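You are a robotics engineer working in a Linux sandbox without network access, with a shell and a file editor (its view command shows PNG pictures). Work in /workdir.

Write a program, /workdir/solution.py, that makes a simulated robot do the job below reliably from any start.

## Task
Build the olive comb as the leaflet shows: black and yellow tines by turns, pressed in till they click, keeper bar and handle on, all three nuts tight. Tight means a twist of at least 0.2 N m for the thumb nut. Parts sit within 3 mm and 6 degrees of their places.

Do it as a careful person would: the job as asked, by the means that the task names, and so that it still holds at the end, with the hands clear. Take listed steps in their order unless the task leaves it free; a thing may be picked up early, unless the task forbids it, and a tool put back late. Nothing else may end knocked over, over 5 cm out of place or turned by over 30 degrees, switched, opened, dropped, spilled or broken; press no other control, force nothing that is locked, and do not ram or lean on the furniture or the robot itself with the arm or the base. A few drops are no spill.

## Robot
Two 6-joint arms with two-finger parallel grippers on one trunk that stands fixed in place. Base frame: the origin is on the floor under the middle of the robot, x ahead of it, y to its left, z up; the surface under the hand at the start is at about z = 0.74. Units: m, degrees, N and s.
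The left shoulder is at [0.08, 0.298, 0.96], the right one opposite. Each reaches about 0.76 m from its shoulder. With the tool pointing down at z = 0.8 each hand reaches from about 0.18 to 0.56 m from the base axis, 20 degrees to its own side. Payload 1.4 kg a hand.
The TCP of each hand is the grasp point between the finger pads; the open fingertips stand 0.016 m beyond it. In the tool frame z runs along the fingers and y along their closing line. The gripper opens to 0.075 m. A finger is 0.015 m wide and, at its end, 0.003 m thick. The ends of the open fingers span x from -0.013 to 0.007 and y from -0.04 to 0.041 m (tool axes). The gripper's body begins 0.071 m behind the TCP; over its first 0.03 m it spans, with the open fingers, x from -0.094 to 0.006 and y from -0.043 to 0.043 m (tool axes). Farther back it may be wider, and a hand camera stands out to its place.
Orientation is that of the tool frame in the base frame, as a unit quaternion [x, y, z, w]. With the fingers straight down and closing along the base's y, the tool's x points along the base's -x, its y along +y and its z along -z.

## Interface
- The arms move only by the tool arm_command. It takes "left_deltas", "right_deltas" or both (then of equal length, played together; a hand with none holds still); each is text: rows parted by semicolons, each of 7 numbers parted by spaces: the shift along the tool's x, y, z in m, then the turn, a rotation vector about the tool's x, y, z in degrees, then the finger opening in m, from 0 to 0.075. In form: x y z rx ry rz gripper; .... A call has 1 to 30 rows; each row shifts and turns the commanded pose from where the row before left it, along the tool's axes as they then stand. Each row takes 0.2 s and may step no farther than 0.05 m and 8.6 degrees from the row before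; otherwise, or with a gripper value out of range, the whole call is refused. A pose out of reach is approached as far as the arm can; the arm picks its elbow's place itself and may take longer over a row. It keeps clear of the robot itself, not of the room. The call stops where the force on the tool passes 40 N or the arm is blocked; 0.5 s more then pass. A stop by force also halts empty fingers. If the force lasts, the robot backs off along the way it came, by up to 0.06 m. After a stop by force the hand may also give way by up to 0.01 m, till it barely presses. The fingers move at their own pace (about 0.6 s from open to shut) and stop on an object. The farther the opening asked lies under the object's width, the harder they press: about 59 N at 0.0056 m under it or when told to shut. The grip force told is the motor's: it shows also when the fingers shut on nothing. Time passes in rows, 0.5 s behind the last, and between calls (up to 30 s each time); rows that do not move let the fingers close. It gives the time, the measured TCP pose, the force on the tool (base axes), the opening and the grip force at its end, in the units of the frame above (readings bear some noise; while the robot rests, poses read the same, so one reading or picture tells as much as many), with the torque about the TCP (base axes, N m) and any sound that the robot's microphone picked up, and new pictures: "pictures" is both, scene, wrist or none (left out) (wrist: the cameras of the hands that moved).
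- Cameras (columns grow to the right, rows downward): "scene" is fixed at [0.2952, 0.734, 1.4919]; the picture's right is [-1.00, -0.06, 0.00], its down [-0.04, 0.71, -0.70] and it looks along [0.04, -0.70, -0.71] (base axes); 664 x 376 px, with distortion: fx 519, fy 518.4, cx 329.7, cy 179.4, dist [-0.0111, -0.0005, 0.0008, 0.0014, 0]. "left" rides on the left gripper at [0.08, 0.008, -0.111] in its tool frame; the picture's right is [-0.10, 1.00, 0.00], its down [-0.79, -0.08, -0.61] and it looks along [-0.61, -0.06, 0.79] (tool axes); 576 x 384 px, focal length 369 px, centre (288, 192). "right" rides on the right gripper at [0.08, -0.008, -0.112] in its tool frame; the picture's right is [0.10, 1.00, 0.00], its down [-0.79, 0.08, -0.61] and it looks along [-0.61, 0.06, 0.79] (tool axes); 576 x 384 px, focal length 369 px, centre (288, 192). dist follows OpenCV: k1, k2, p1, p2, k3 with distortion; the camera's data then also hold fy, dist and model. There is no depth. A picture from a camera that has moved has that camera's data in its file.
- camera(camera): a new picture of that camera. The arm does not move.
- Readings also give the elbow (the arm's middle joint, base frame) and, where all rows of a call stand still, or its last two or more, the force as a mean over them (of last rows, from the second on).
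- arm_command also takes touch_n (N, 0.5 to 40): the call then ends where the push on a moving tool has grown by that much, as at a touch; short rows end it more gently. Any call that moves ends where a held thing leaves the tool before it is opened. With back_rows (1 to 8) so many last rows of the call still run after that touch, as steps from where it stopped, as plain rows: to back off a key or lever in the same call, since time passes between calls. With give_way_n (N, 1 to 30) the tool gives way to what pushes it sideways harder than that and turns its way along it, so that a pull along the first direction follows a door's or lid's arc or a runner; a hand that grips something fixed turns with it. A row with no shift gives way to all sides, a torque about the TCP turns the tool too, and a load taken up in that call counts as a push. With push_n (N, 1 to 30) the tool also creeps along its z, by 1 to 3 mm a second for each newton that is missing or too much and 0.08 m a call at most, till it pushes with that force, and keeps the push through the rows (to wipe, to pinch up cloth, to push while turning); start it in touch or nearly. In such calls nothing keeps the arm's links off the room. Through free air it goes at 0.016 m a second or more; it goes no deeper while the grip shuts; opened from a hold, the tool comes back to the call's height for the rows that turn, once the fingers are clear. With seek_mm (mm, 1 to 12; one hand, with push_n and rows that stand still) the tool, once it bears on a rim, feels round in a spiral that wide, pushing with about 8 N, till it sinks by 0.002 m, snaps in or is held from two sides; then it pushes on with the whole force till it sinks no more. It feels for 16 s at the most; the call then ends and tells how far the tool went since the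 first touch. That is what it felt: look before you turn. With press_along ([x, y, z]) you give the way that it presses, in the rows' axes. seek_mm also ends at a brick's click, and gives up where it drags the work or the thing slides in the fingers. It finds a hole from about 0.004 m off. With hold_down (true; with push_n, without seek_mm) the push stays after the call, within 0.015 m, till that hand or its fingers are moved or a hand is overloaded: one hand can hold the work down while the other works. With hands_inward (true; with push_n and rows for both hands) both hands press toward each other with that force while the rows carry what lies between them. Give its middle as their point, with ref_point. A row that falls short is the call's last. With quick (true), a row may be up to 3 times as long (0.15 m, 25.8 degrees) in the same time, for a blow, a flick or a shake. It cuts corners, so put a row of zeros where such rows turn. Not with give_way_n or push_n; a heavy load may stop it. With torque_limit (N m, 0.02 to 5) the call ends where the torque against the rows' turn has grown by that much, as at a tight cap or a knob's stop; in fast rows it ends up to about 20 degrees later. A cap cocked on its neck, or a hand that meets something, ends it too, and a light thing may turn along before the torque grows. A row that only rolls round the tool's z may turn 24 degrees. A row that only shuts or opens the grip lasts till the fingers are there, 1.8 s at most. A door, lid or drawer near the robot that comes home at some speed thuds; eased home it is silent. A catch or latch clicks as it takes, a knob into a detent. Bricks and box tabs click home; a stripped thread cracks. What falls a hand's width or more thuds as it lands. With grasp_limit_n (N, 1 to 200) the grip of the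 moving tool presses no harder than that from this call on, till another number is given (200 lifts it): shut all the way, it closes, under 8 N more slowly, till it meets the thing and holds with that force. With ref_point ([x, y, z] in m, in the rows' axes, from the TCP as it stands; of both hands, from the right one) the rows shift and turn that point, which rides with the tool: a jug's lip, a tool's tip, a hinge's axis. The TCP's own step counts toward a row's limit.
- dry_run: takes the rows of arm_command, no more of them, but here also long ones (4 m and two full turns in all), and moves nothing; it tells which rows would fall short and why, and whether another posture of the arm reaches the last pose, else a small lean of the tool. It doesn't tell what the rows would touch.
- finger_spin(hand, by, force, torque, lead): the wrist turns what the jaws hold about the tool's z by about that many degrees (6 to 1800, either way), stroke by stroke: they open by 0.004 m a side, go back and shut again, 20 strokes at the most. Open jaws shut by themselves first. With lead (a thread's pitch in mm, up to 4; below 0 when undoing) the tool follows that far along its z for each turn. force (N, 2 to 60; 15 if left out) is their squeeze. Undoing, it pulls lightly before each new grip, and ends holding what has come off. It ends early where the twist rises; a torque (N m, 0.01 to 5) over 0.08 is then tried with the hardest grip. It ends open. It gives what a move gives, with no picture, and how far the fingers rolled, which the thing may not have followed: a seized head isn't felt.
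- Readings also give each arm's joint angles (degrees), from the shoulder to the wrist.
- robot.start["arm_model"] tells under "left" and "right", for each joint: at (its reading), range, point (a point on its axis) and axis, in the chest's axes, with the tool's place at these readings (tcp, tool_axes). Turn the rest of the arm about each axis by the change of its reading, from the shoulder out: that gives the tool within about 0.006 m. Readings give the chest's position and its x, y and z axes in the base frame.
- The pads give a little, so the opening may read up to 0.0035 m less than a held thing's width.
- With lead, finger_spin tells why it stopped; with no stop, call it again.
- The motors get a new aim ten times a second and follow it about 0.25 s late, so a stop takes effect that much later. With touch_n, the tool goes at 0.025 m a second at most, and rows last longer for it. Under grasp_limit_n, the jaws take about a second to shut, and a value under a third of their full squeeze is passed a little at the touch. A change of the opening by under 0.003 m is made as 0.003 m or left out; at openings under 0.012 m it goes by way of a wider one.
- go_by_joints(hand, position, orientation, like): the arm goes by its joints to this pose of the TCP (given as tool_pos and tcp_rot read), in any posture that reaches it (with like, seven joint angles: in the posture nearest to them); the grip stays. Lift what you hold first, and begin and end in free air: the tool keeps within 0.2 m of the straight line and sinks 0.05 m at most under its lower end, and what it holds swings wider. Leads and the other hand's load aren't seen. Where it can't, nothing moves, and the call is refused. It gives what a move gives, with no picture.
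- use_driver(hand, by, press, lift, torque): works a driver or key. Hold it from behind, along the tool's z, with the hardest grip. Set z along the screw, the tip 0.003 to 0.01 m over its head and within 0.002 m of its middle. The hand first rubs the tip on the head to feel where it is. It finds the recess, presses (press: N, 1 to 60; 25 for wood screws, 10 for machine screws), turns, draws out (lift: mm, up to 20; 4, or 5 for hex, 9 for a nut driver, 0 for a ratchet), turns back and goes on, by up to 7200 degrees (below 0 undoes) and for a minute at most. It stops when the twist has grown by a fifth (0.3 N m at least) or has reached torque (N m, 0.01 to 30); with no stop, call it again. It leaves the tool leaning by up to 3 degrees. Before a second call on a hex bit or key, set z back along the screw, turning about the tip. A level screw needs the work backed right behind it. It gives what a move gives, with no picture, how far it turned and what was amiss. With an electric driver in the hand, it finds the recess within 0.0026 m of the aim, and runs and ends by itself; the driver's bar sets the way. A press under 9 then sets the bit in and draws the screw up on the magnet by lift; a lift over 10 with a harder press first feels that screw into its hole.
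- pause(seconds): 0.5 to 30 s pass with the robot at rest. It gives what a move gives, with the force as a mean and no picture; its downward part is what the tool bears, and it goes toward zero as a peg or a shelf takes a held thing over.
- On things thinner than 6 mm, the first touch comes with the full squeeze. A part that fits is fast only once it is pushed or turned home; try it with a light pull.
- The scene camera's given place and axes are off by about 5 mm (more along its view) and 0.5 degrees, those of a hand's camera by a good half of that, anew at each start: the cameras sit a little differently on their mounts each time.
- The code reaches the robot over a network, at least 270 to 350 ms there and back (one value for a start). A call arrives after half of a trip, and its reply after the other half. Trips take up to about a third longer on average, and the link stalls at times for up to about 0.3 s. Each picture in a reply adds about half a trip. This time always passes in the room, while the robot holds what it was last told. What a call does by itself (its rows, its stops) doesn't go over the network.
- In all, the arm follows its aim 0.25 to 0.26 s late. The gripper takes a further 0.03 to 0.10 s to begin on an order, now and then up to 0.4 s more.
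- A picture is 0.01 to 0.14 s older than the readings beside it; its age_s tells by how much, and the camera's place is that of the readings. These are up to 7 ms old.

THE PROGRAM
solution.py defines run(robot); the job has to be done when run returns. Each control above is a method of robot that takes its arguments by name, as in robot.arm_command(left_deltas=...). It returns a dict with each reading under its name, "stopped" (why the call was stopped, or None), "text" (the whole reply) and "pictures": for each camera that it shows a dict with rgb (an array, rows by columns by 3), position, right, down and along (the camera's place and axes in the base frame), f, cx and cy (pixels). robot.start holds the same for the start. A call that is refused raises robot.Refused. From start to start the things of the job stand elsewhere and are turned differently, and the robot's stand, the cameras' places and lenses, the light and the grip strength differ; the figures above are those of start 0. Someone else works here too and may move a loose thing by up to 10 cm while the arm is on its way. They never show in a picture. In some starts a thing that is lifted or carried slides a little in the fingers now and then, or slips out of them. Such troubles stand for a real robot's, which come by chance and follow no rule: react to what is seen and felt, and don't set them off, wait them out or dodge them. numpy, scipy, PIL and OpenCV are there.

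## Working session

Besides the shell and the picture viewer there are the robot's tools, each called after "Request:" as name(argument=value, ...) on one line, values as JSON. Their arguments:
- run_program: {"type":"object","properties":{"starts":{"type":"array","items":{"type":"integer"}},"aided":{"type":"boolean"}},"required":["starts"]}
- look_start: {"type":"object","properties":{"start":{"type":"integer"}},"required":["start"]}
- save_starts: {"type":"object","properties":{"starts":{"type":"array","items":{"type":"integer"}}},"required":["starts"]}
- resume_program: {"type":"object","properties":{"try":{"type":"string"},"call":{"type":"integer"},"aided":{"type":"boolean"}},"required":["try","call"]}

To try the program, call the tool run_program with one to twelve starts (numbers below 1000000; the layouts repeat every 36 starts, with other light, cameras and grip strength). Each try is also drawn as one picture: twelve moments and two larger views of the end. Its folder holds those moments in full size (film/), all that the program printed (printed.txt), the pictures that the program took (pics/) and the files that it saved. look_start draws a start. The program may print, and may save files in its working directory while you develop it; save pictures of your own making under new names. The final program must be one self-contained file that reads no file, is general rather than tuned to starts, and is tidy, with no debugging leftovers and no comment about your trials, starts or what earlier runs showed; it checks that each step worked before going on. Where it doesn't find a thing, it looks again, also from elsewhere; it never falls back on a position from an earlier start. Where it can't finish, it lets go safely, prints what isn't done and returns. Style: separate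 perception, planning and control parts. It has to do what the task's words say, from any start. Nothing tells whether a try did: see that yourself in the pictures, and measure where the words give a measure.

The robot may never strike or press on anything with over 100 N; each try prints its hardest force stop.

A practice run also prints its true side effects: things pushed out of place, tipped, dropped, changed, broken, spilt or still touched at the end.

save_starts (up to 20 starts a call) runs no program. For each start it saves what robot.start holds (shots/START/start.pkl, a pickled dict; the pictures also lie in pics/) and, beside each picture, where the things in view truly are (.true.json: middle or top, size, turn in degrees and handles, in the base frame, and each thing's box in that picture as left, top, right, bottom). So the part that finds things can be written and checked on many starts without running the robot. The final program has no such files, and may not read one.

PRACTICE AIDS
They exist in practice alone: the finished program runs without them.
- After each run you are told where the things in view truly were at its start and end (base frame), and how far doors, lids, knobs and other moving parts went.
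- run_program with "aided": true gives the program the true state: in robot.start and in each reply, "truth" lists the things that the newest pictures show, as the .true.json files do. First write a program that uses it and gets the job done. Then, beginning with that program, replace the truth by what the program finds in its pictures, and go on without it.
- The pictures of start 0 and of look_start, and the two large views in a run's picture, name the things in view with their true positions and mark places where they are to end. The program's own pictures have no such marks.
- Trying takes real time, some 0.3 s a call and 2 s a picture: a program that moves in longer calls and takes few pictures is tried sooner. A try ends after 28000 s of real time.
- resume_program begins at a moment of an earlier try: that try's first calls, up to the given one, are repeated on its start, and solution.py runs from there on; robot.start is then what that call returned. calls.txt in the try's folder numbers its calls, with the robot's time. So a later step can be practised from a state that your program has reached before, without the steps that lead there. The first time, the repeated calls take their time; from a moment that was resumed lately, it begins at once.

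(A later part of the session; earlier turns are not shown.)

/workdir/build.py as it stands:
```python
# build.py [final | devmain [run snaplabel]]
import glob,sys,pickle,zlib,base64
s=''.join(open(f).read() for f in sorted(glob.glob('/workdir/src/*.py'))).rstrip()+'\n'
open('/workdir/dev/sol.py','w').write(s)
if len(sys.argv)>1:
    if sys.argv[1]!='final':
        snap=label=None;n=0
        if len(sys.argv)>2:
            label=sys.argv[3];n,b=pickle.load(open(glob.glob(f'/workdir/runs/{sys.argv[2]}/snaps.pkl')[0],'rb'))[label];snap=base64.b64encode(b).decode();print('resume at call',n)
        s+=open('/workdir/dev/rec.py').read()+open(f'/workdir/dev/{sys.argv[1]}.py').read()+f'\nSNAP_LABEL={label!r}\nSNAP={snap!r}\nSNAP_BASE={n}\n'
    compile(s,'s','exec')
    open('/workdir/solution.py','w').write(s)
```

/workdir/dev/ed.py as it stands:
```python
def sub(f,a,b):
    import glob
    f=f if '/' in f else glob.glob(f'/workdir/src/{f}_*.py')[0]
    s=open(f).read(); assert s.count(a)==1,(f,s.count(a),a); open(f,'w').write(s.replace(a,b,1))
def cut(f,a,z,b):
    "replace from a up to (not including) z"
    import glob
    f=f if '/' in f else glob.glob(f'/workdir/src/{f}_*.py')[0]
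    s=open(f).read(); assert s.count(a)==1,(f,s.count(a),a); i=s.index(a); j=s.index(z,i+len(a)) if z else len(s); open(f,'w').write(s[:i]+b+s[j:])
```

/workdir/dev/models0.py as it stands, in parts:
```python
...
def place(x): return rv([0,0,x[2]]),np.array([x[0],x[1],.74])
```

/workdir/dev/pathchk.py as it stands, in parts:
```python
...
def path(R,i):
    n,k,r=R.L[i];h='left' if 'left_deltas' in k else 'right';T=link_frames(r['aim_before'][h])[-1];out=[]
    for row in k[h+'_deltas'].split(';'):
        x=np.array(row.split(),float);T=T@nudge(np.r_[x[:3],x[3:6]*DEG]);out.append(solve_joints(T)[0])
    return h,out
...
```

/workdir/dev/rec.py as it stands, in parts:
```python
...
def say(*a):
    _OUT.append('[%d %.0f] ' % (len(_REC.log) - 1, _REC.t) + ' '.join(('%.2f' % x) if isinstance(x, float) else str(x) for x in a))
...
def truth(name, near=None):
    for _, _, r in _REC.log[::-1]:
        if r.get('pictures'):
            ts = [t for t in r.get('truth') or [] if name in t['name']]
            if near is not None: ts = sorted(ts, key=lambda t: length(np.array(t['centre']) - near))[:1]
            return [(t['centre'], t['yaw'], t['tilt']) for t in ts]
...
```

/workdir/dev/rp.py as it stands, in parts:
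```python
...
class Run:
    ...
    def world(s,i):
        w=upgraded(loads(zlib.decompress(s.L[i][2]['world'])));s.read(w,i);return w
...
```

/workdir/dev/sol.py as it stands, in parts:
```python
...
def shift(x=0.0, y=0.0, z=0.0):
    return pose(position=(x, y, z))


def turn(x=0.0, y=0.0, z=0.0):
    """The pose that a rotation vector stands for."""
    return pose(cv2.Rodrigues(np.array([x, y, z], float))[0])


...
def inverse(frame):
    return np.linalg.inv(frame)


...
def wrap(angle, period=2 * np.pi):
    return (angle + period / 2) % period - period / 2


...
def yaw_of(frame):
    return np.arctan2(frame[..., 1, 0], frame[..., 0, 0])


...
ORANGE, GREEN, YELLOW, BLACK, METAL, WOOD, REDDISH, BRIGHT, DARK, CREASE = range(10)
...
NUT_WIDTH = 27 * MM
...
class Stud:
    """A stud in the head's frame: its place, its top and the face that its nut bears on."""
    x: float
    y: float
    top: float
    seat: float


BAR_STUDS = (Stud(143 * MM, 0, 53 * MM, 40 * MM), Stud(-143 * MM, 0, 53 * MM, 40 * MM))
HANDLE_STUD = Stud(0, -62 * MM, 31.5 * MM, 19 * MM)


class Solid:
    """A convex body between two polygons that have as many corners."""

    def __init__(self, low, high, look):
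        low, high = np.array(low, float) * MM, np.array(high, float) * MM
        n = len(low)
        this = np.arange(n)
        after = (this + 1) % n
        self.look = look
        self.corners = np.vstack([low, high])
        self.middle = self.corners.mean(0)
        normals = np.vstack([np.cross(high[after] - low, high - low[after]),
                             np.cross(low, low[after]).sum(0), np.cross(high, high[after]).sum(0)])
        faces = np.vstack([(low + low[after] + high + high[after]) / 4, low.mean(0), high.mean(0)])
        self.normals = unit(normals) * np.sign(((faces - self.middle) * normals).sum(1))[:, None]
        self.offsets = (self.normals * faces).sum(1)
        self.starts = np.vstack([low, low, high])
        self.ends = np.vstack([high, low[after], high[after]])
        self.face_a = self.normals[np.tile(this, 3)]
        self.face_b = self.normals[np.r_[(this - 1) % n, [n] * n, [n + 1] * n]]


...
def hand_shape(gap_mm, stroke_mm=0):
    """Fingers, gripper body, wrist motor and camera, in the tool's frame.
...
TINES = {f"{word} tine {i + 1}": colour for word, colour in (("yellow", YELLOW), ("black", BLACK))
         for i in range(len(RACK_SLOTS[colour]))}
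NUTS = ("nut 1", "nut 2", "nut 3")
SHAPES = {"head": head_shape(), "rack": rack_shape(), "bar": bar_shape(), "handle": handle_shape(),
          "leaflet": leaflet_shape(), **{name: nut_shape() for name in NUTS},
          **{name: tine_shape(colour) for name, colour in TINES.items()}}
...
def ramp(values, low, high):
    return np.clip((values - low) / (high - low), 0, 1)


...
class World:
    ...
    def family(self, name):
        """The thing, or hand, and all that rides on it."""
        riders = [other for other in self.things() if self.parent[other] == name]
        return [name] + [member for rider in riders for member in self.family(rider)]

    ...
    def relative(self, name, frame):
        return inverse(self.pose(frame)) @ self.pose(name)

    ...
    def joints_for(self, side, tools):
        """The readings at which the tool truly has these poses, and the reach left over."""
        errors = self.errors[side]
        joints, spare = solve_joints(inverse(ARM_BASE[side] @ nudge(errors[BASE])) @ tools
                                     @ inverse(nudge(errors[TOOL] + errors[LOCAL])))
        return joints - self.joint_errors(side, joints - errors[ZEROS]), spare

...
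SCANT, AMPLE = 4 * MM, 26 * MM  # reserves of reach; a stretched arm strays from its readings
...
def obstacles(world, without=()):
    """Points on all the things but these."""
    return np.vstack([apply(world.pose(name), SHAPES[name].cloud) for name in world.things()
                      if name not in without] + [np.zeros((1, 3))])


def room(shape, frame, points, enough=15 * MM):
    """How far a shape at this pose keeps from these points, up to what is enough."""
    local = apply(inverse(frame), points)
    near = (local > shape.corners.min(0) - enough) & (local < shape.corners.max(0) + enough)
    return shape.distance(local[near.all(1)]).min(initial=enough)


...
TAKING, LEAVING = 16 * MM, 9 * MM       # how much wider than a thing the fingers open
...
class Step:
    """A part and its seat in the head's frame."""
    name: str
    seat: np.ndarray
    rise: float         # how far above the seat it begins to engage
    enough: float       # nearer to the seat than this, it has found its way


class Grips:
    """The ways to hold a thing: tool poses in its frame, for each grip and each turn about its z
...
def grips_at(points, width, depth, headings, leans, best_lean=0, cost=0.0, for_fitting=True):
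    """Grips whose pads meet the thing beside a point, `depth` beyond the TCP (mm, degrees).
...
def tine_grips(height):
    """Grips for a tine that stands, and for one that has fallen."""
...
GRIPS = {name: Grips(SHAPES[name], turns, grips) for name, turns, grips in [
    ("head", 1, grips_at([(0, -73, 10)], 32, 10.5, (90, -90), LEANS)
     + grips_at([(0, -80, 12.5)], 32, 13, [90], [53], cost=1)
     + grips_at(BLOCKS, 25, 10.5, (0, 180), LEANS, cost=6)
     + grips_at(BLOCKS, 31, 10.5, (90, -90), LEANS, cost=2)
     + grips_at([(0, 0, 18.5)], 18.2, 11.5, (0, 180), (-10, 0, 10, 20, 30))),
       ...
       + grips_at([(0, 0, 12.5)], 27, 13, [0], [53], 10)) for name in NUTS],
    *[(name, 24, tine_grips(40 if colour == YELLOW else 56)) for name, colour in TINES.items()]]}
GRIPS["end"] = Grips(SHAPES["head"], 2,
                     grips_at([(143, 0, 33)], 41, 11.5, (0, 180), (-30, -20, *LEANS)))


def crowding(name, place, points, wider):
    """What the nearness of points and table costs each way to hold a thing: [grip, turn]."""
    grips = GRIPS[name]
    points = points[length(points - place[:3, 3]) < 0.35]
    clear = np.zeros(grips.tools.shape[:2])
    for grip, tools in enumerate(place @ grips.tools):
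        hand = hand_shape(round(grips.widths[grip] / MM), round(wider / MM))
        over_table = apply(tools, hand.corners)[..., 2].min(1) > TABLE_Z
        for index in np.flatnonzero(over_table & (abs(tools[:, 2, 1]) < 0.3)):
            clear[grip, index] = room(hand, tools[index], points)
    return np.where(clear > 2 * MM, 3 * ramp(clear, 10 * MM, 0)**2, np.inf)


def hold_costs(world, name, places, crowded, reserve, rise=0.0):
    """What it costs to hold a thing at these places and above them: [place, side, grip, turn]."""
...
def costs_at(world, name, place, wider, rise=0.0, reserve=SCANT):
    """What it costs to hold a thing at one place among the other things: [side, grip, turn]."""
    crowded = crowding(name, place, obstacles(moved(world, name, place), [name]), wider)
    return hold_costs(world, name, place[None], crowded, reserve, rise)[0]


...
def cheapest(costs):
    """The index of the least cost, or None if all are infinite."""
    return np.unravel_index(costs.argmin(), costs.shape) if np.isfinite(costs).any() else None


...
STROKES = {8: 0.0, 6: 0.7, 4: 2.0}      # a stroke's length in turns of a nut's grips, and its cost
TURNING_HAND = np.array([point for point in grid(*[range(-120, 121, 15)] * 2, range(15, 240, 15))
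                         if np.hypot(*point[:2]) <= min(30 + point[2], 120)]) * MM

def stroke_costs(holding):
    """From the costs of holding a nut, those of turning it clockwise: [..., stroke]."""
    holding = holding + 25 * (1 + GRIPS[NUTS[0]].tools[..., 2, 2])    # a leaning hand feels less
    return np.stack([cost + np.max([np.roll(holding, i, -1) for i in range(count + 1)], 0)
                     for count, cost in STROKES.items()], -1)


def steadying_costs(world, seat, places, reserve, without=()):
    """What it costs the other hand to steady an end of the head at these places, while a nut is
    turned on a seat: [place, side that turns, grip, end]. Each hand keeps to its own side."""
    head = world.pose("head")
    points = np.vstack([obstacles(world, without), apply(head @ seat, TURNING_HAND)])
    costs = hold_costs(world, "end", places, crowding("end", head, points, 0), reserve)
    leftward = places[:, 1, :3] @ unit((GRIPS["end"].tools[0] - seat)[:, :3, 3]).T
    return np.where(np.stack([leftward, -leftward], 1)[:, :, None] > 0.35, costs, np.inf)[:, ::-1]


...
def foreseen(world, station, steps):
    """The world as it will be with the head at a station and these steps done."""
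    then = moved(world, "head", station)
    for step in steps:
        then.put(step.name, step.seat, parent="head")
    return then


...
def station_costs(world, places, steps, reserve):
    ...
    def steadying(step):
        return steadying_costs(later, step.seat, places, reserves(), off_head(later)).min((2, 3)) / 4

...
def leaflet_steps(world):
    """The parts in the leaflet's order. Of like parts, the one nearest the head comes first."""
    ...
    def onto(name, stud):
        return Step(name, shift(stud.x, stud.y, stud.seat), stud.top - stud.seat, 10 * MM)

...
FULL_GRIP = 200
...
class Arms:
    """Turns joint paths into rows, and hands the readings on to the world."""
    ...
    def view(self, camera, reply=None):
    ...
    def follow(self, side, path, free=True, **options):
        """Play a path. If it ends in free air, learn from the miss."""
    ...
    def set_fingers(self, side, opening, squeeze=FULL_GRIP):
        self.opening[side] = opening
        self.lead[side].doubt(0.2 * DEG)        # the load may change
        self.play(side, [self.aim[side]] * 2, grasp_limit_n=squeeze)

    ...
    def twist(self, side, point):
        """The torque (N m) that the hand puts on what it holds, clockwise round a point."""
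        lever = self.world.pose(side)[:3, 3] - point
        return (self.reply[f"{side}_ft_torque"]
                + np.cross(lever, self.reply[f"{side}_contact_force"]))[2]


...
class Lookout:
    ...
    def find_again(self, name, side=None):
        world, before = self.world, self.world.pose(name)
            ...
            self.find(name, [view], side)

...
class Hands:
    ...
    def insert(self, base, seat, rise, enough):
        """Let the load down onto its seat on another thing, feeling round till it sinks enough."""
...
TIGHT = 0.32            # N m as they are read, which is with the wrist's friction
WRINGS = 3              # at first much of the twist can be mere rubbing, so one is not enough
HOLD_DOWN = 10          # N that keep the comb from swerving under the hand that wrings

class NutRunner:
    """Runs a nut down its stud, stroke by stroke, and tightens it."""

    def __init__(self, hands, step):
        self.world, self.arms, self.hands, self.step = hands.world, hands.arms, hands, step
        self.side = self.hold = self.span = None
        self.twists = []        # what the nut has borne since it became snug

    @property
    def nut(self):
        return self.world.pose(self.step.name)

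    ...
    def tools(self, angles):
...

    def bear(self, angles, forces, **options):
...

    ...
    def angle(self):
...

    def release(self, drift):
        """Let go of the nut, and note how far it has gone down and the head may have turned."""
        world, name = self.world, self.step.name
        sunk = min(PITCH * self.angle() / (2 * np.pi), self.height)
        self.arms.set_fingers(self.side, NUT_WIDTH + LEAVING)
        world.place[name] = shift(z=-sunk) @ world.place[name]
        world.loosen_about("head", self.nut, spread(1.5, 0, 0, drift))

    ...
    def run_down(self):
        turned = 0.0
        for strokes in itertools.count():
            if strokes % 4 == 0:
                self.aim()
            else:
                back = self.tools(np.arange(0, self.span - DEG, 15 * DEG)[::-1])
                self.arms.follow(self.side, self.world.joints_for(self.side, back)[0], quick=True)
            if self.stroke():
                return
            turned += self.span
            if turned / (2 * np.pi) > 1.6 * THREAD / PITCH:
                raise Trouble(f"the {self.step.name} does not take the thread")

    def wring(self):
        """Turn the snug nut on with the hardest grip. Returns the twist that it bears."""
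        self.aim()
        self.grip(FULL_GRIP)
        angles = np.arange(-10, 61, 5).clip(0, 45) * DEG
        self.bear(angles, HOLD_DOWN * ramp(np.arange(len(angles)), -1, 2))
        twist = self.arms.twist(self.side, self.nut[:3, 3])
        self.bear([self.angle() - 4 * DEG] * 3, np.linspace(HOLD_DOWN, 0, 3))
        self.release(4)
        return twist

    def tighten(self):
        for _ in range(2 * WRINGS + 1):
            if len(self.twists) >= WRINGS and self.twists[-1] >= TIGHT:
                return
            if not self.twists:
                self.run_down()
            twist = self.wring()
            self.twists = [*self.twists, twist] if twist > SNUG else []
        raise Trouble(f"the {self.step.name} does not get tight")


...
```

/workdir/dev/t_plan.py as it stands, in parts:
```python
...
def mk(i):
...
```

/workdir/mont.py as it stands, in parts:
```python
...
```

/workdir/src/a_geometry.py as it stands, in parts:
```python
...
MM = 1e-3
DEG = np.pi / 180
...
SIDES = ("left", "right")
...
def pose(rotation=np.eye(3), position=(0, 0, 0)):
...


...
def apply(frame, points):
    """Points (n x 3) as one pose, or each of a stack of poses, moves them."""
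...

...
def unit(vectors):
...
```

```bash
cd /workdir && grep -A8 "Trace" runs/032*/out.txt; grep "AT\|TEXT\|TROUBLE" runs/032*/out.txt | cut -d' ' -f3-
```

```text
AT bar h42 n35 H125/0 tw 0.37 26.2
AT bar h42 n70 H125/0 tw 0.37 25.8
AT bar h42 n97 H125/0 tw 0.43 25.9
AT   undo h4 n62 H129/0 tw -0.30 25.9
AT   undo h3 n19 H130/0 tw -0.20 25.8
AT   undo h3 n-25 H130/0 tw -0.07 25.9
AT gripped h44 n21 H130/0 tw 0.23 25.9
AT gripped h42 n60 H130/0 tw 0.38 25.9
AT gripped h41 n95 H130/0 tw 0.53 25.9
AT   undo h5 n60 H130/0 tw -0.31 25.8
AT   undo h4 n16 H130/0 tw -0.19 25.8
AT   undo h3 n-28 H130/0 tw -0.04 25.8
AT alone h42 n13 H130/0 tw 0.33 25.9
AT alone h41 n25 H110/0 tw 0.54 26.1
```

```bash
cd /workdir && sed -n 1,22p src/b_shapes.py; sed -n 172,296p src/b_shapes.py; cat dev/t_plan.py
```

```text
# =============================================================================================
# Models: the shapes of the parts
# =============================================================================================

ORANGE, GREEN, YELLOW, BLACK, METAL, WOOD, REDDISH, BRIGHT, DARK, CREASE = range(10)
PLAIN = -1                      # hides what lies behind it, but its own edges are not used

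SOCKET_TOP = 24 * MM
SOCKET_X = np.arange(-5, 6) * 20 * MM
RACK_TOP = 16 * MM
TINE_PEG = 11 * MM              # a tine's origin is under its collar, above the peg
TINE_HEIGHT = {BLACK: 88 * MM, YELLOW: 66 * MM}
RACK_SLOTS = {BLACK: [shift((i - 2.5) * 36 * MM, 24 * MM, RACK_TOP) for i in range(6)],
              YELLOW: [shift((i - 2) * 36 * MM, -24 * MM, RACK_TOP) for i in range(5)]}
BAR_SEAT = shift(z=28 * MM)
HANDLE_HOLE = 68 * MM           # from the handle's middle, along its y
HANDLE_SEAT = shift(y=-62 * MM - HANDLE_HOLE)
NUT_WIDTH = 27 * MM
NUT_LOBES = 0.8 * MM            # by which its rim is not round
PITCH = 1 * MM




def head_shape():
    """The origin is on the table under the middle socket; the neck points along -y."""
    web = [(-50.6, -17), (50.6, -17), (16, -60), (-16, -60)]
    solids = [box(-159.3, 159.3, -17, 17, 0.8, 11.2, ORANGE),
              box(-16, 16, -85.8, -17, 0.8, 7, ORANGE),
              Solid(level(web, 0.8), level(web, 5.7), ORANGE)]
    loops = []
    for s in (1, -1):
        solids += [box(s * 127.4, s * 158.5, -12.4, 12.4, 11, 27.7, ORANGE),
                   box(s * 11, s * 16, -85.8, -17, 7, 16, ORANGE)]
        loops += [Loop(rectangle(s * 127.4, s * 158.5, -12.4, 12.4, 27.7), CREASE),
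                  Loop(rectangle(s * 11, s * 16, -85.8, -19, 16), CREASE)]
    for stud in (*BAR_STUDS, HANDLE_STUD):
        solids.append(cone(stud.x / MM, stud.y / MM, 7, stud.top / MM, 3, 3))
    for x in SOCKET_X / MM:
        solids.append(cone(x, 0, 11, 24, 9.1, 9.1, ORANGE))
        loops += [Loop(circle(x, 0, 24, 9.1), CREASE), Loop(circle(x, 0, 22.4, 4.1), DARK)]
    along = np.linspace(-150, 150, 11)
    inside = grid(along, (-9, 9), [8]) + grid((-11, 11), (-30, -45, -60, -76), [7])
    around = (grid(along, [36], [8]) + grid((-150, -110, -70, 70, 110, 150), [-36], [8])
              + grid((-178, 178), (-9, 9), [8]) + grid((-34, 34), [-76], [7]))
    return Shape(solids, loops, [(inside, ORANGE, 1), (around, ORANGE, -1)])


def rack_shape():
    inside = grid(np.linspace(-100, 100, 6), (-38, 0, 38), [16])
    around = grid((-90, -30, 30, 90), (-68, 68), [8]) + grid((-130, 130), (-30, 0, 30), [8])
    return Shape([box(-112, 112, -48, 48, 0, 16)],
                 [Loop(rectangle(-112.1, 112.1, -48.1, 48.1, 16), CREASE)],
                 [(inside, WOOD, 1), (around, WOOD, -1)])


def tine_shape(colour):
    top = TINE_HEIGHT[colour] / MM
    profile = [(-TINE_PEG / MM, -9, 2.45, 3.68), (-9, 0, 3.68, 3.68), (0, 4.45, 7.5, 7.5),
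               (4.45, top - 22, 4.8, 4.8), (top - 22, top, 4.8, 2.3)]
    solids = [cone(0, 0, *piece, colour) for piece in profile]
    return Shape(solids, [], [(grid([0], [0], np.linspace(3, top - 10, 6)), colour, 0.25)])


def bar_shape():
    holes = [(x, 6) for x in SOCKET_X / MM] + [(stud.x / MM, 3.7) for stud in BAR_STUDS]
    loops = [Loop(rectangle(-160, 160, -12, 12, 12), BRIGHT)]
    loops += [Loop(circle(x, 0, 12, radius), DARK) for x, radius in holes]
    inside = (grid((-154, -132, -116, 116, 132, 154), (-5, 5), [12])
              + grid(range(-90, 91, 20), (-7, 7), [12]))
    around = grid(np.linspace(-150, 150, 9), (-28, 28), [8]) + grid((-172, 172), (-6, 0, 6), [10])
    return Shape([box(-160, 160, -12, 12, 0, 12)], loops,
                 [(inside, METAL, 1), (around, METAL, -1)])


def handle_shape():
    """A rounded wooden grip, and a flat tang along +y."""
    def ring(y, size):
        quarter = np.array([13 + 6.6j, 11.3 + 11.3j, 6.6 + 13j])
        return [(c.real, y, 13 + c.imag) for i in range(4) for c in size * quarter * 1j**i]

    rings = [ring(*at) for at in ((-92.7, 0.62), (-91, 0.86), (-86.3, 1), (32.4, 1), (37.1, 0.86),
                                  (38.8, 0.62))]
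    grip = [Solid(a, b, WOOD) for a, b in itertools.pairwise(rings)]
    loops = [Loop(rectangle(-10, 10, 38, 91.8, 19.1), CREASE),
             Loop(circle(0, HANDLE_HOLE / MM, 19.1, 3.75), DARK)]
    along = np.linspace(-82, 28, 6)
    around = grid((-29, 29), along, [13]) + grid((-5, 5), (-110, 56), [13])
    return Shape([*grip, box(-10, 10, 36, 92, 7, 19.1)], loops,
                 [(grid((-5, 5), along, [13]), WOOD, 0.7), (around, WOOD, -0.9),
                  (grid((-4, 4), (48, 58, 82), [19]), METAL, 0.3),
                  (grid((-24, 24), (58, 82), [13]), METAL, -0.3)], shaded=8)


def nut_shape():
    return Shape([cone(0, 0, 0, 4.7, 6, 6), cone(0, 0, 4.7, 17, 13.1, 13.1, GREEN)],
                 [Loop(circle(0, 0, 17, 3.1), DARK)],
                 [(circle(0, 0, 12, 8), GREEN, 1), (circle(0, 0, 11, 25), GREEN, -2)])


def leaflet_shape():
    """A sheet that leans on its stand, known by the three rows of combs that are drawn on it."""
    def strokes(middles):
        return [(x + along, -96.5 + 0.451 * (up - 0.2 * along), 0.892 * (up - 0.2 * along))
                for x, up in middles for along in (-36, -12, 12, 36)]

    drawn = [(0, 216), (133, 216), (-133, 120), (0, 120), (133, 120), (-133, 46), (0, 46)]
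    blank = [(x, up + 24) for x, up in drawn] + [(x, up - 28) for x, up in drawn]
    return Shape([Solid(rectangle(-210, 210, -96.5, 96.5, 0), rectangle(-210, 210, 35, 40, 265),
                        PLAIN)], [],
                 [(strokes([(-133, 216)]), ORANGE, 0.4), (strokes(drawn), REDDISH, 0.6),
                  (strokes(blank), REDDISH, -0.6)])


@functools.lru_cache(maxsize=None)
def hand_shape(gap_mm, stroke_mm=0):
    """Fingers, gripper body, wrist motor and camera, in the tool's frame.

    With a stroke, the fingers fill all the room that they pass through as they open by that much.
    """
    camera = [[(x, y, z) for x, z in ((89, -105), (102, -122), (85, -136), (71, -118))]
              for y in (-20, 20)]
    solids = [box(-94, 6, -43, 43, -101, -70), cone(-44, 0, -240, -101, 36, 36),
              Solid(*camera, PLAIN), box(-10, 80, -12, 12, -130, -114)]
    sections = [(16, -6.5, 3), (-12, -28, 7.5), (-40, -54, 19), (-56, -88, 25), (-70, -88, 28)]
    for s in (1, -1):
        rings = [rectangle(back, 6.3, s * gap_mm / 2, s * ((gap_mm + stroke_mm) / 2 + thick), z)
                 for z, back, thick in sections]
        solids += [Solid(a, b, PLAIN) for a, b in itertools.pairwise(rings)]
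    return Shape(solids)


# A finger's outline as its own camera sees it, from the outer flank over the tip to the back edge;
# y counts from the pad.
FINGER_OUTLINE = np.array([[6.47, 24.6, -54], [6.08, 7.47, -11.91], [6.2, 2.55, 15.32],
                           [4.77, 0.26, 15.9], [-7.64, -0.37, 12.4], [-47.34, 1.99, -32.43]]) * MM

TINES = {f"{word} tine {i + 1}": colour for word, colour in (("yellow", YELLOW), ("black", BLACK))
         for i in range(len(RACK_SLOTS[colour]))}
NUTS = ("nut 1", "nut 2", "nut 3")
SHAPES = {"head": head_shape(), "rack": rack_shape(), "bar": bar_shape(), "handle": handle_shape(),
          "leaflet": leaflet_shape(), **{name: nut_shape() for name in NUTS},
          **{name: tine_shape(colour) for name, colour in TINES.items()}}
LYING = {name: shift(z=7.5 * MM) @ turn(y=np.pi / 2 + 4.5 * MM / TINE_HEIGHT[TINES[name]])
         if name in TINES else np.eye(4) for name in SHAPES}     # how each thing rests on the table


import sys,pickle,time,os;sys.path.insert(0,'/workdir');sys.path.insert(0,'/workdir/dev');os.chdir('/workdir')
from sol import *
import sol as S,tab
from mont import mont
np.set_printoptions(precision=2,suppress=True,linewidth=200)
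LEAF=pickle.load(open('dev/leaf.pkl','rb'))
def tp(t):
    T=on_table(*t['centre'][:2],t['yaw']*DEG)
    return T@shift(y=.035) if t['name']=='comb head' else T
def mk(i):
    d=pickle.load(open(f'shots/{i}/start.pkl','rb'));w=World(d['pictures']['scene']);T=tab.truth(i)
    for h in SIDES: w.read_arm(h,solve_joints(inverse(ARM_BASE[h])@parking(h))[0],.075)
    g=lambda n:[tp(t) for t in T if t['name']==n]
    w.put('head',g('comb head')[0]);w.put('bar',g('keeper bar')[0]);w.put('handle',g('comb handle')[0]);w.put('leaflet',LEAF[i])
    L=g('long tine');w.put('rack',on_table(*np.mean([t[:2,3] for t in L],0),yaw_of(L[0]))@shift(y=-.024))
    for c in (BLACK,YELLOW):
        for n,s in zip([n for n in TINES if TINES[n]==c],RACK_SLOTS[c]): w.put(n,s,parent='rack')
    N=g('thumb nut');rng=np.random.default_rng(i)
    v=View('scene',d['pictures']['scene']);v.classify(w.eye('scene'));w.put('nut 1',np.eye(4))
    N+=[c for c in candidates(w,[v],'nut 1',WORK_AREA) if all(length(c[:2,3]-n[:2,3])>.03 for n in N)]
    for n,p in zip(NUTS,N): w.put(n,p)
    if os.environ.get('ERR'):
        r=np.random.default_rng(i+int(os.environ['ERR']))
        for h in SIDES: w.errors[h][[0,1,9,10,11]]=r.normal(size=5)*[.008,.008,3*DEG,2*DEG,2*DEG]
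    for n in NUTS[len(N):]:
        while True:
            p=shift(*rng.uniform(-.08,.02,1),*rng.uniform(-.12,.1,1))@N[0]
            if gaps(w,w.things(),p,footprint(n))>.03: w.put(n,p);break
    P=obstacles(w)[:-1,:2];w.table=(P.min(0)-[0,.11],P.max(0)+[0,.11])
    return w
def draw(ws,lab):
    a=np.full((300,400,3),255,np.uint8);px=lambda p:np.c_[200-(p[:,1]+.05)*330,300-(p[:,0]-.02)*330].astype(np.int32)
    cv2.rectangle(a,*map(tuple,px(np.array(ws[0].table))),(200,200,200),1)
    for k,w in enumerate(ws):
        for n in w.things():
            col={'head':(0,100,255),'bar':(120,120,120),'handle':(30,80,140),'rack':(100,200,220),'leaflet':(255,200,200)}.get(n,(0,160,0) if n in NUTS else (0,0,0))
            for s in SHAPES[n].solids:
                h=cv2.convexHull(px(apply(w.pose(n),s.corners)))
                cv2.fillConvexPoly(a,h,col) if k==1 else cv2.polylines(a,[h],True,col if k==0 else (255,0,255) if n=='head' else col)
    for h in SIDES: cv2.circle(a,tuple(px(ARM_BASE[h][None,:3,3])[0]),4,(0,0,0),-1)
    cv2.putText(a,str(lab),(3,22),0,.7,(0,0,255),2);return a
if __name__=='__main__':
  ims=[]
  for i in eval(sys.argv[1]):
    w=mk(i);t0=time.time();steps=leaflet_steps(w);ws=[w.fork()];s=f'{i:2d}'
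    try:
      served=0
      for k,st in enumerate(steps):
        if served<=0:
            for n in w.loose_parts():
              for res in (AMPLE,SCANT,SCANT):
                if not can_take(w,n,res):
                    P=plan_slide(w,n,res)
                    if P: w.put(n,P[3]@w.pose(n));s+=f' [SLIDE {n} {res} {P[2]} {P[3][:2,3]}]'
                    elif res==SCANT and (m:=plan_clearing(w,n)): w.put(*m);s+=f' [CLEAR {m[0]}]'
            moves,served=plan_arrangement(w,steps[k:]);s+=f' <{served}>'
            for n,p in moves:
                g=plan_grip(w,n,p);sp=w.joints_for(SIDES[g[0]],w.pose(n)@GRIPS[n].tools[g[1],g[2]])[1];s+=' !%d'%(sp/MM) if sp<.026 else '';w.put(n,p);s+=' [H%s%d %.2f,%.2f,%d]'%('LR'[g[0]],g[1],p[0,3],p[1,3],yaw_of(p)/DEG) if n=='head' else ' [%s]'%n[0]
            ws.append(w.fork())
        g=plan_grip(w,st.name,w.pose('head')@st.seat,st.rise)
        sp=min(w.joints_for(SIDES[g[0]],w.pose(st.name)@GRIPS[st.name].tools[g[1],g[2]])[1],1)
        c=costs_at(w,st.name,w.pose('head')@st.seat,LEAVING,st.rise)[g[0],g[1]];sp2=w.joints_for(SIDES[g[0]],w.pose('head')@st.seat@GRIPS[st.name].tools[g[1],c.argmin()])[1]
        if min(sp,sp2)<.026: s+=' !%s:%d/%d'%(st.name[0],sp/MM,sp2/MM)
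        lean=lambda T:round(np.arccos(-T[2,2])/DEG)
        if k>11 and k!=14: s+=' %s%s%d'%(st.name[0],'LR'[g[0]],lean(GRIPS[st.name].tools[g[1],0]))
        if st.name in NUTS:
            h,T,sp,po=plan_stroke(w,st);s+='/%s%d%s%s'%(h[0],lean(T),'' if sp>2 else ':%d'%round(sp/DEG),'' if po is None else '+%d'%lean(po))
        w.put(st.name,st.seat,parent='head');served-=1
    except Trouble as e: s+=' FAIL '+str(e)
    print(s,'%.0fs'%(time.time()-t0),flush=True);ims.append(draw(ws,i))
  mont(ims,sys.argv[2] if len(sys.argv)>2 else 'v/a.png',5,.9)
```

```bash
cd /workdir && export OMP_NUM_THREADS=1 && cp -r src src_v4 && cat dev/ed.py && python - <<'EOF'
import sys; sys.path.insert(0,'dev')
from ed import *
sub('e','''    enough: float       # nearer to the seat than this, it has found its way
''','''    enough: float       # nearer to the seat than this, it has found its way
    clamps: str = ""    # the part under a nut
''')
cut('e','GRIPS["end"] = ','\n\ndef crowding','')
sub('e','''    *[(name, 24, tine_grips(40 if colour == YELLOW else 56)) for name, colour in TINES.items()]]}
''','''    *[(name, 24, tine_grips(40 if colour == YELLOW else 56)) for name, colour in TINES.items()]]}
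GRIPS["end of bar"] = Grips(SHAPES["bar"], 2, grips_at([(114, 0, 6)], 24, 11.5, [0], range(-40, 20, 10))
                            + grips_at([(92, 0, 6)], 24, 11.5, [180], (10, 20, 30))
                            + grips_at([(110, 0, 6)], 24, 11.5, [180], range(-10, 40, 10)))
GRIPS["end of handle"] = Grips(SHAPES["handle"], 1, grips_at([(0, -76, 15)], 26, 9, [90], (32, 40, 48))
                               + grips_at([(0, -76, 15)], 26, 9, [-90], (-40, -48, -56)))
''')
cut('e','def steadying_costs','\n\n# ====','''def steadying_costs(world, step, places, reserve, without=()):
    """What it costs the other hand to hold the part that a nut clamps, with the head at these
    places: [place, side that turns, grip, end]. Each hand keeps to its own side."""
    head, end, part = world.pose("head"), f"end of {step.clamps}", world.relative(step.clamps, "head")
    points = np.vstack([obstacles(world, {step.clamps, *without}),
                        apply(head @ step.seat, TURNING_HAND)])
    costs = hold_costs(world, end, places @ part, crowding(end, head @ part, points, TAKING), reserve)
    leftward = places[:, 1, :3] @ unit((part @ GRIPS[end].tools[0] - step.seat)[:, :3, 3]).T
    return np.where(np.stack([leftward, -leftward], 1)[:, :, None] > 0.35, costs, np.inf)[:, ::-1]


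def plan_stroke(world, step):
    """The side, first hold and angle of a stroke that turns a nut, and where on the head the other
    hand has to be; or None."""
    head = world.pose("head")
    steadying = steadying_costs(world, step, head[None], SCANT)[0]
    choice = cheapest(stroke_costs(costs_at(world, step.name, head @ step.seat, LEAVING)
                                   + steadying.min((1, 2), keepdims=True)))
    if choice is None:
        return None
    side, grip, first, stroke = choice
    post = GRIPS[f"end of {step.clamps}"].tools[cheapest(steadying[side])]
    return (SIDES[side], GRIPS[step.name].tools[grip, first], list(STROKES)[stroke] * 15 * DEG,
            world.relative(step.clamps, "head") @ post)
''')
sub('e','steadying_costs(later, step.seat, places','steadying_costs(later, step, places')
sub('e','stud.top - stud.seat, 10 * MM)','stud.top - stud.seat, 10 * MM, stud.part)')
sub('b','''its top and the face that its nut bears on."""
    x: float
    y: float
    top: float
    seat: float
''','''its top, and the face and part that its nut bears on."""
    x: float
    y: float
    top: float
    seat: float
    part: str
''')
cut('b','BAR_STUDS = ','\n\nclass Solid','''BAR_STUDS = [Stud(x * MM, 0, 53 * MM, 40 * MM, "bar") for x in (143, -143)]
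HANDLE_STUD = Stud(0, -62 * MM, 31.5 * MM, 19 * MM, "handle")
''')
EOF
grep -n "^def leaning" -A8 src/a_geometry.py; python build.py && (python dev/t_plan.py "range(0,18)" v/a.png > /tmp/p1 2>&1 & python dev/t_plan.py "range(18,36)" v/b.png > /tmp/p2 2>&1; wait; cat /tmp/p1 /tmp/p2)
```

```text
def sub(f,a,b):
    import glob
    f=f if '/' in f else glob.glob(f'/workdir/src/{f}_*.py')[0]
    s=open(f).read(); assert s.count(a)==1,(f,s.count(a),a); open(f,'w').write(s.replace(a,b,1))
def cut(f,a,z,b):
    "replace from a up to (not including) z"
    import glob
    f=f if '/' in f else glob.glob(f'/workdir/src/{f}_*.py')[0]
    s=open(f).read(); assert s.count(a)==1,(f,s.count(a),a); i=s.index(a); j=s.index(z,i+len(a)) if z else len(s); open(f,'w').write(s[:i]+b+s[j:])
201:def leaning(heading, lean, cant=0.0):
202-    """The tool's orientation when it points down, and ahead by `lean` towards `heading`.
203-
204-    The closing line stays level, unless `cant` turns the tool about its own x axis.
205-    """
206-    return turn(z=heading) @ turn(y=-lean) @ FINGERS_DOWN @ turn(x=cant)
207-
208-
Still running in the background as job /tmp/bash_jobs.1000/a95baaa6bdd5 (pid 11457).
```

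```bash
cat /tmp/p1 /tmp/p2 | cut -c1-230
```

```text
 0 <14> [n] [n] [HL1 0.42,0.05,-100] nR0/r0:60+10 nL0/l0:90+10 <2> [HR8 0.40,-0.09,-149] nR0/r0+48 44s
 1 <14> [HR1 0.37,0.04,-69] nR30/r0:90+10 nR30/l0:60+10 <2> [HL9 0.41,0.06,-30] nR0/l0+48 44s
 2 <14> [HR66 0.37,-0.03,-90] nR30/r10:90+10 nR20/l10:90+10 FAIL the handle cannot be brought to its place 159s
 3 <14> [h] [HR42 0.37,-0.01,-69] nR30/r0:90+10 nR20/l10:60+10 <2> [HL9 0.43,0.01,-30] nR0/l10+48 41s
 4 <14> [b] [n] [n] [HR2 0.41,0.09,-69] nR0/r0:60+10 nL0/l10:90+10 <2> [HL8 0.45,0.01,-40] nR30/l10:90+48 44s
 5 <14> [n] [HL9 0.40,0.14,90] nL0/l10+10 nR30/r0:60+10 <2> [HL9 0.40,0.02,0] nR0/l10+40 42s
 6 <14> [n] [HR47 0.44,-0.03,110] nR20/l10:60+0 nR0/r0:90+10 <2> [n] [HR10 0.50,-0.07,-140] nR10/r10:90+48 38s
 7 <14> [b] [HL3 0.40,-0.10,-100] nR0/r10:90+10 nR20/l0:60+10 <2> [h] [HR3 0.46,-0.24,-140] nR0/r0:90+48 37s
 8 <14> [b] [n] [n] [HL5 0.46,-0.02,-109] nR0/r0:60+0 nL0/l10:60+10 <2> [h] [n] [HL4 0.50,-0.12,-130] nR0/r0:90+48 39s
 9 <14> [b] [n] [n] !24 [HL64 0.43,0.03,100] nL0/l10:90+10 nR0/r0:60+10 <2> !23 [HL9 0.51,0.05,-50] nR30/l10:90+48 38s
10 <14> [b] [n] [HL4 0.46,-0.06,-100] nR0/r10:90+10 nR30/l0:60+10 <2> [h] [HL4 0.50,-0.10,-130] nR0/r0:90+48 35s
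11 <14> [b] nR0/r10:90+10 nR30/l0:60+10 <2> [h] [HL4 0.37,-0.08,-160] nR0/r0+48 44s
12 <14> [n] [HR61 0.42,-0.04,110] nR0/l10:60+0 nR30/r0:90+10 <2> [HR10 0.46,-0.08,-140] nR10/r0:90+48 41s
13 <14> [n] [HR2 0.45,0.00,-100] nR0/r0:60+10 nL0/l0:90+10 <2> [HL4 0.41,-0.12,-149] nR20/r0+48 40s
14 <14> !11 [n] [n] [HR4 0.55,-0.16,0] [HR9 0.46,-0.20,110] nR0/l20:60+0 nR0/r0+20 <2> [h] [HR9 0.52,-0.22,-140] nR30/r0:90+48 40s
15 [SLIDE nut 1 0.026000000000000002 0.075 [-0.06 -0.01]] <14> [n] [HL13 0.35,0.04,100] nR30/l10:90+10 nR0/r10:90+10 <2> [HL8 0.43,0.08,-19] nR0/l0+48 37s
16 <14> [HR12 0.37,0.03,100] nR30/l10:90+10 nR0/r10:90+10 <2> [HL8 0.41,0.05,-19] nR20/l0+48 45s
17 <14> [h] [HR41 0.34,-0.01,-69] nR0/r0:90+10 nR30/l10:60+10 <2> [HL11 0.40,-0.01,-30] nR0/l10+48 35s
18 [CLEAR nut 1] [SLIDE handle 0.004 0 [-0.05 -0.04]] <14> [b] [n] [n] !5 [HL13 0.55,-0.01,40] [HR54 0.48,-0.12,-80] nR0/r0:90+20 nR30/l20:60+10 <2> [HR4 0.52,-0.08,-130] nR10/r10:90+48 46s
19 <14> [n] [HL2 0.44,0.06,-100] nR0/r0:60+10 nL0/l0:90+10 <2> [HR4 0.40,0.04,-19] nR0/l0+48 41s
20 <14> [HR43 0.42,-0.03,-90] nR20/r10:90+10 nR30/l10:90+10 <2> [HL4 0.46,-0.07,-140] nR10/r0:90+48 43s
21 <14> [n] [HL4 0.47,-0.00,-100] nR20/r10:90+10 nL0/l0:60+10 <2> [HL4 0.45,-0.10,-140] nR10/r0:90+48 40s
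22 <14> [n] [HR41 0.40,0.08,-90] nR20/r0:60+10 nL0/l0:90+10 <2> [h] [HR3 0.46,0.10,-30] nR20/l0+48 42s
23 <14> [b] [n] [HR62 0.45,-0.15,100] nR0/l20:60+0 nR30/r0:90+20 <2> [n] [HR9 0.51,-0.13,-130] nR0/r0:90+48 37s
24 [SLIDE handle 0.026000000000000002 0 [-0.04 -0.01]] [SLIDE nut 3 0.026000000000000002 0.075 [-0.05  0.04]] <14> [n] [HR47 0.43,-0.04,110] nR30/l10:60+0 nR0/r0:90+10 <2> [n] [HR10 0.49,-0.10,-130] nR0/r0:90+48 41s
25 <14> [n] nR20/r20:60+0 nL0/l0:90+30 <2> [h] [n] [HL4 0.52,0.29,-30] nL30/l0:90+48 41s
26 <14> [b] [n] [n] [HL3 0.48,0.07,-100] nR0/r0:60+10 nL0/l0:90+10 <2> [HL4 0.46,-0.07,-140] nR20/r0:90+48 38s
27 <14> [b] [HL66 0.37,0.10,110] nL30/l10:90+10 nR20/r0:60+10 <2> [h] [HL8 0.37,0.10,20] nR0/l0+48 44s
28 <14> [n] [HR3 0.41,0.04,-69] nR0/r0:90+10 nR30/l0:60+10 <2> [HL8 0.45,0.08,-30] nR30/l0+48 38s
29 <14> [n] [HL3 0.41,0.03,-90] nR30/r10:90+10 nL0/l10:90+10 <2> [h] [HR3 0.43,0.07,-30] nR20/l0+48 41s
30 <14> [h] [n] [HR5 0.43,-0.02,-69] nR30/r0:90+10 nR20/l10:60+10 <2> [n] [HL4 0.47,-0.10,-140] nR0/r0:90+48 39s
31 [SLIDE handle 0.026000000000000002 0 [-0.03 -0.03]] <14> [b] [HL45 0.39,-0.13,100] nR30/l10:60+0 nR30/r0:90+10 <2> [n] [HR8 0.49,-0.37,-160] nR30/r0:90+48 36s
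32 <14> [n] [n] !23 [HR14 0.67,-0.44,-59] [HR30 0.43,-0.06,100] nR20/l0:60+10 nR0/r0:90+10 <2> [h] [HR10 0.51,-0.18,-140] nR20/r0:90+48 42s
33 [SLIDE nut 2 0.026000000000000002 0.075 [-0.04 -0.01]] <14> [n] [HL12 0.39,0.09,110] nL20/l10:90+10 nR30/r0:60+10 <2> [h] [n] [HL8 0.47,0.13,-19] nR20/l0+48 41s
34 [SLIDE nut 2 0.026000000000000002 0.075 [-0.06 -0.02]] <14> [n] [HL12 0.36,0.04,100] nL0/l10:90+10 nR30/r10:90+10 <2> [n] [HL8 0.44,0.10,-19] nR20/l0+48 36s
35 <14> [n] [HL1 0.48,0.07,-100] nR0/r0:60+10 nL0/l0:90+10 <2> [HR4 0.44,0.13,0] nR20/l0+40 37s
```

```bash
cd /workdir && export OMP_NUM_THREADS=1 && mv src src_v5_holdpart && cp -r src_v4 src && cat > dev/x9.py <<'EOF'
def main(job, rec, label):
    w, a = job.world, job.arms
    step = job.steps[0]
    r = NutRunner(job.hands, step)
    def line(): return wrap(yaw_of(inverse(w.pose('head')) @ w.pose(r.side)) + np.pi / 2, np.pi) / DEG
    def note(lab):
        tw = Arms.twist.__closure__[0].cell_contents(a, r.side, r.nut[:3, 3]); F = a.reply[r.side + '_contact_force']; g = w.gap[r.side] / MM
        a.view(r.side); n = truth('nut', r.nut[:3, 3])[0]; h = truth('head')[0]
        say('AT', lab, 'line %.0f' % line(), 'n%d' % wrap(28 - n[1] + h[1], 360), 'H%d/%d' % h[1:], 'tw %.2f' % tw, '%.1f' % g, 'tip %.1f' % ((w.pose(r.side)[2, 3] - (w.pose('head') @ step.seat)[2, 3]) / MM - 16), F[2])
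        return wrap(28 - n[1] + h[1], 360)
    def aim():
        for _ in range(4):
            try: return r.aim()
            except Lost as l: job.lookout.find_again(l.name)
    def wring(lab, force=8, span=35, start=0):
        w.place[step.name] = step.seat
        aim()
        if start: a.follow(r.side, w.joints_for(r.side, r.tools(np.linspace(0, start, 6) * DEG))[0])
        a.set_fingers(r.side, 30 * MM); r.hold = shift(z=-5 * MM) @ r.hold
        r.bear([start * DEG] * 4, force * ramp(np.arange(4), -1, 2)); note('    down')
        r.grip(FULL_GRIP)
        angles = (start + np.sign(span) * np.arange(5, abs(span) + 16, 5).clip(0, abs(span))) * DEG
        r.bear(angles, force); n = note(lab)
        r.bear([r.angle() - 4 * DEG * np.sign(span)] * 3, np.linspace(force, 0, 3)); r.release(4)
        return n
    for start in (0, 40, 80):
        for _ in range(2): wring('tips', start=start)
        for _ in range(3):
            if wring('  undo', span=-45, start=start + 45) < 15: break
EOF
python build.py x9 023_start38 at375
```

```text
resume at call 375
```

Request:
resume_program(try="023_start38", call=375, aided=true)

```text
start 38: the program ran to its end; ended at 1385 s after 189 calls; force stops 0; side effects: none; picture: runs/033_start38/film.png
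truly, at the start (base frame, m): comb head middle [0.483, -0.196, 0.767], turned -165.0 degrees; keeper bar middle [0.329, -0.482, 0.746], turned -82.0 degrees; comb handle middle [0.478, -0.445, 0.753], turned 27.0 degrees; long tine middle [0.576, 0.188, 0.794], turned -103.0 degrees; long tine middle [0.568, 0.153, 0.794], turned -103.0 degrees; long tine middle [0.56, 0.118, 0.794], turned -103.0 degrees; long tine middle [0.552, 0.082, 0.794], turned -103.0 degrees; long tine middle [0.544, 0.047, 0.794], turned -103.0 degrees; long tine middle [0.536, 0.012, 0.794], turned -103.0 degrees; short tine middle [0.525, 0.181, 0.783], turned -103.0 degrees; short tine middle [0.517, 0.146, 0.783], turned -103.0 degrees; short tine middle [0.509, 0.111, 0.783], turned -103.0 degrees; short tine middle [0.501, 0.076, 0.783], turned -103.0 degrees; short tine middle [0.493, 0.041, 0.783], turned -103.0 degrees; thumb nut middle [0.624, -0.399, 0.748], turned 77.0 degrees; tine board middle [0.532, 0.105, 0.748], turned -103.0 degrees
truly, at the end (base frame, m): comb head middle [0.465, -0.147, 0.767], turned 141.0 degrees; keeper bar middle [0.444, -0.173, 0.774], turned -39.0 degrees; comb handle middle [0.478, -0.445, 0.753], turned 27.0 degrees; long tine middle [0.576, 0.188, 0.794], turned -103.0 degrees; long tine middle [0.568, 0.153, 0.794], turned -103.0 degrees; long tine middle [0.56, 0.118, 0.794], turned -103.0 degrees; long tine middle [0.552, 0.082, 0.794], turned -103.0 degrees; long tine middle [0.544, 0.047, 0.794], turned -103.0 degrees; long tine middle [0.536, 0.012, 0.794], turned -103.0 degrees; short tine middle [0.525, 0.181, 0.783], turned -103.0 degrees; short tine middle [0.517, 0.146, 0.783], turned -103.0 degrees; short tine middle [0.509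, 0.111, 0.783], turned -103.0 degrees; short tine middle [0.501, 0.076, 0.783], turned -103.0 degrees; short tine middle [0.493, 0.041, 0.783], turned -103.0 degrees; thumb nut middle [0.333, -0.083, 0.789], turned 28.0 degrees; thumb nut middle [0.554, -0.264, 0.789], turned 141.0 degrees
```

```bash
cd /workdir && grep -A8 "Trace" runs/033*/out.txt; grep "AT\|TEXT\|TROUBLE" runs/033*/out.txt | cut -d' ' -f3-
```

```text
AT     down line 30 n1 H128/0 tw 0.01 30.0 tip -1.8 8.70
AT tips line -3 n32 H126/0 tw 0.28 26.3 tip -1.3 6.90
AT     down line 30 n32 H129/0 tw -0.12 30.2 tip -2.3 9.00
AT tips line -2 n59 H126/0 tw 0.38 26.1 tip -1.2 7.50
AT     down line -15 n60 H129/0 tw -0.00 30.1 tip -1.5 9.40
AT   undo line 28 n16 H129/0 tw -0.23 26.0 tip -1.6 9.70
AT     down line -15 n17 H127/0 tw 0.04 29.9 tip -1.5 8.90
AT   undo line 29 n-25 H129/0 tw -0.08 26.0 tip -1.6 7.80
AT     down line -10 n-21 H129/0 tw 0.04 29.9 tip -1.5 8.90
AT tips line -43 n12 H129/0 tw 0.22 26.1 tip -1.1 7.70
AT     down line -10 n9 H129/0 tw 0.05 30.0 tip -1.7 8.80
AT tips line -42 n37 H126/0 tw 0.34 26.1 tip -1.1 7.20
AT     down line -55 n36 H128/0 tw 0.04 30.1 tip -2.0 8.60
AT   undo line -12 n5 H129/0 tw -0.19 26.1 tip -1.6 7.40
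AT     down line -50 n8 H129/0 tw -0.03 30.1 tip -2.1 10.70
AT tips line -83 n38 H127/0 tw 0.29 26.1 tip -1.3 8.00
AT     down line -50 n38 H130/0 tw -0.02 30.1 tip -1.2 6.90
AT tips line -82 n67 H127/0 tw 0.41 26.3 tip -1.3 6.20
AT     down line 70 n67 H130/0 tw -0.00 30.3 tip -3.6 5.60
AT   undo line -71 n48 H134/0 tw -0.77 26.4 tip -2.9 6.60
AT     down line 85 n48 H132/0 tw -0.00 30.3 tip -19.1 2.30
AT   undo line -63 n48 H144/6 tw -1.89 30.3 tip -17.2 1.20
AT     down line 70 n48 H137/0 tw -0.02 29.8 tip -3.8 7.50
AT   undo line -71 n26 H141/0 tw -0.81 26.5 tip -3.2 8.20
```

```bash
cd /workdir && export OMP_NUM_THREADS=1 && python - <<'EOF'
import sys; sys.path.insert(0,'dev')
from ed import *
cut('e','def stroke_costs','\n\ndef steadying_costs','''def stroke_costs(holding):
    """From the costs of holding a nut, those of turning it clockwise: [..., stroke].

    Short of its end, a stroke has to pass a hold with the fingertips over the part under the nut.
    """
    tools = GRIPS[NUTS[0]].tools
    holding = holding + 25 * (1 + tools[..., 2, 2])     # a leaning hand feels less
    crosswise = np.where(abs(tools[..., 0, 1]) > 0.7, 0, np.inf)
    return np.stack([cost + np.max([np.roll(holding, i, -1) for i in range(count + 1)], 0)
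                     + np.min([np.roll(crosswise, i, -1) for i in range(count - 1)], 0)
                     for count, cost in STROKES.items()], -1)
''')
sub('e','''        return Step(name, shift(stud.x, stud.y, stud.seat), stud.top - stud.seat, 10 * MM)''',
'''        seat = shift(stud.x, stud.y, stud.seat) @ turn(z=stud.heading)
        return Step(name, seat, stud.top - stud.seat, 10 * MM)''')
sub('b','''    top: float
    seat: float
''','''    top: float
    seat: float
    heading: float = 0.0    # of the part that the nut clamps
''')
sub('b','31.5 * MM, 19 * MM)','31.5 * MM, 19 * MM, 90 * DEG)')
cut('g','WRINGS = 3','\n\nclass NutRunner','''WRINGS = 4              # at first much of the twist can be mere rubbing, so one is not enough
WRING = 30 * DEG
HOLD_DOWN = 8           # N with which the fingertips keep the clamped part down
''')
cut('g','    def wring(self):','\n    def tighten','''    def roll(self, start, end):
        """Turn the open fingers round the nut."""
        angles = np.linspace(start, end, round(abs(end - start) / (15 * DEG)) + 1)[1:]
        if len(angles):
            path = self.world.joints_for(self.side, self.tools(angles))[0]
            self.arms.follow(self.side, path, quick=True)

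    def wring(self):
        """Turn the snug nut on with the hardest grip. Returns the twist that it bears.

        The fingertips press the clamped part down, so that the nut does not rub on it.
        """
        self.aim()
        start = max(np.arange(0, self.span - WRING + DEG, 15 * DEG),
                    key=lambda angle: abs((turn(z=-angle - 5 * DEG) @ self.hold)[0, 1]))
        self.roll(0, start)
        self.arms.set_fingers(self.side, NUT_WIDTH + 2 * MM)
        self.hold = shift(z=-4 * MM) @ self.hold
        self.bear([start] * 4, HOLD_DOWN * ramp(np.arange(4), -1, 2))
        self.grip(FULL_GRIP)
        self.bear(start + WRING * ramp(np.arange(9), -1, 5), HOLD_DOWN)
        twist = self.arms.twist(self.side, self.nut[:3, 3])
        self.bear([self.angle() - 4 * DEG] * 3, np.linspace(HOLD_DOWN, 0, 3))
        self.release(4, start)
        return twist
''')
sub('g','''                back = self.tools(np.arange(0, self.span - DEG, 15 * DEG)[::-1])
                self.arms.follow(self.side, self.world.joints_for(self.side, back)[0], quick=True)
''','''                self.roll(self.span, 0)
''')
sub('g','def release(self, drift):','def release(self, drift, start=0.0):')
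sub('g','PITCH * self.angle() / (2 * np.pi)','PITCH * (self.angle() - start) / (2 * np.pi)')
EOF
python build.py && python - <<'EOF'
import sys; sys.path.insert(0,'dev')
from t_plan import *
w=mk(0); steps=leaflet_steps(w); t=foreseen(w,w.pose('head'),steps[:-1]); st=steps[-1]; P=t.pose('head')@st.seat
c=crowding(st.name,P,obstacles(t,set(SHAPES)-set(t.family('head'))),LEAVING)
pts=obstacles(t,set(SHAPES)-set(TINES)); G=GRIPS[st.name]
for g in range(5):
    print(' '.join('%2d'%(room(hand_shape(29),P@shift(z=-.007)@G.tools[g,k],pts)/MM) if np.isfinite(c[g,k]) else ' .' for k in range(24)))
print(' '.join('%2d'%(abs(G.tools[0,k,0,1])>.7) for k in range(24)))
EOF
```

```text
 .  .  .  .  .  . 12 15 15 15 15 15 15 15 15 15 15 15 12  .  .  .  .  .
 .  .  .  .  .  . 14 14 15 15 15 15 15 15 15 15 15 15 14  .  .  .  .  .
 .  .  .  .  .  . 14 11 10  9 15 15 15 15 15  9 10 11 14  .  .  .  .  .
 1  .  2 -1  .  9 14  7  .  4  3 13 15 13  4  4  .  7 14  9  . -1  3 -1
15 14  9 15  9 14 12  5  .  .  .  .  1  .  .  .  .  6 12 14  9 15  9 14
 0  0  0  1  1  1  1  1  1  1  0  0  0  0  0  1  1  1  1  1  1  1  0  0
```

```bash
cd /workdir && export OMP_NUM_THREADS=1 && python build.py x5 && cat dev/tr.sh
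```

```text
#!/bin/bash
# tr.sh RUNPREFIX : troubles per start
for d in /workdir/runs/$1*; do echo "== $(basename $d)"; awk '/SNAP [a-z]/ && !/SNAP trouble/ {s=$4" "$5" "$6} /TROUBLE|GAVE|Error/ {print s": "$0}' $d/out.txt | sed "s/TROUBLE the //; s/is not where it was/LOST/; s/'//g" | cut -c1-170; done
```

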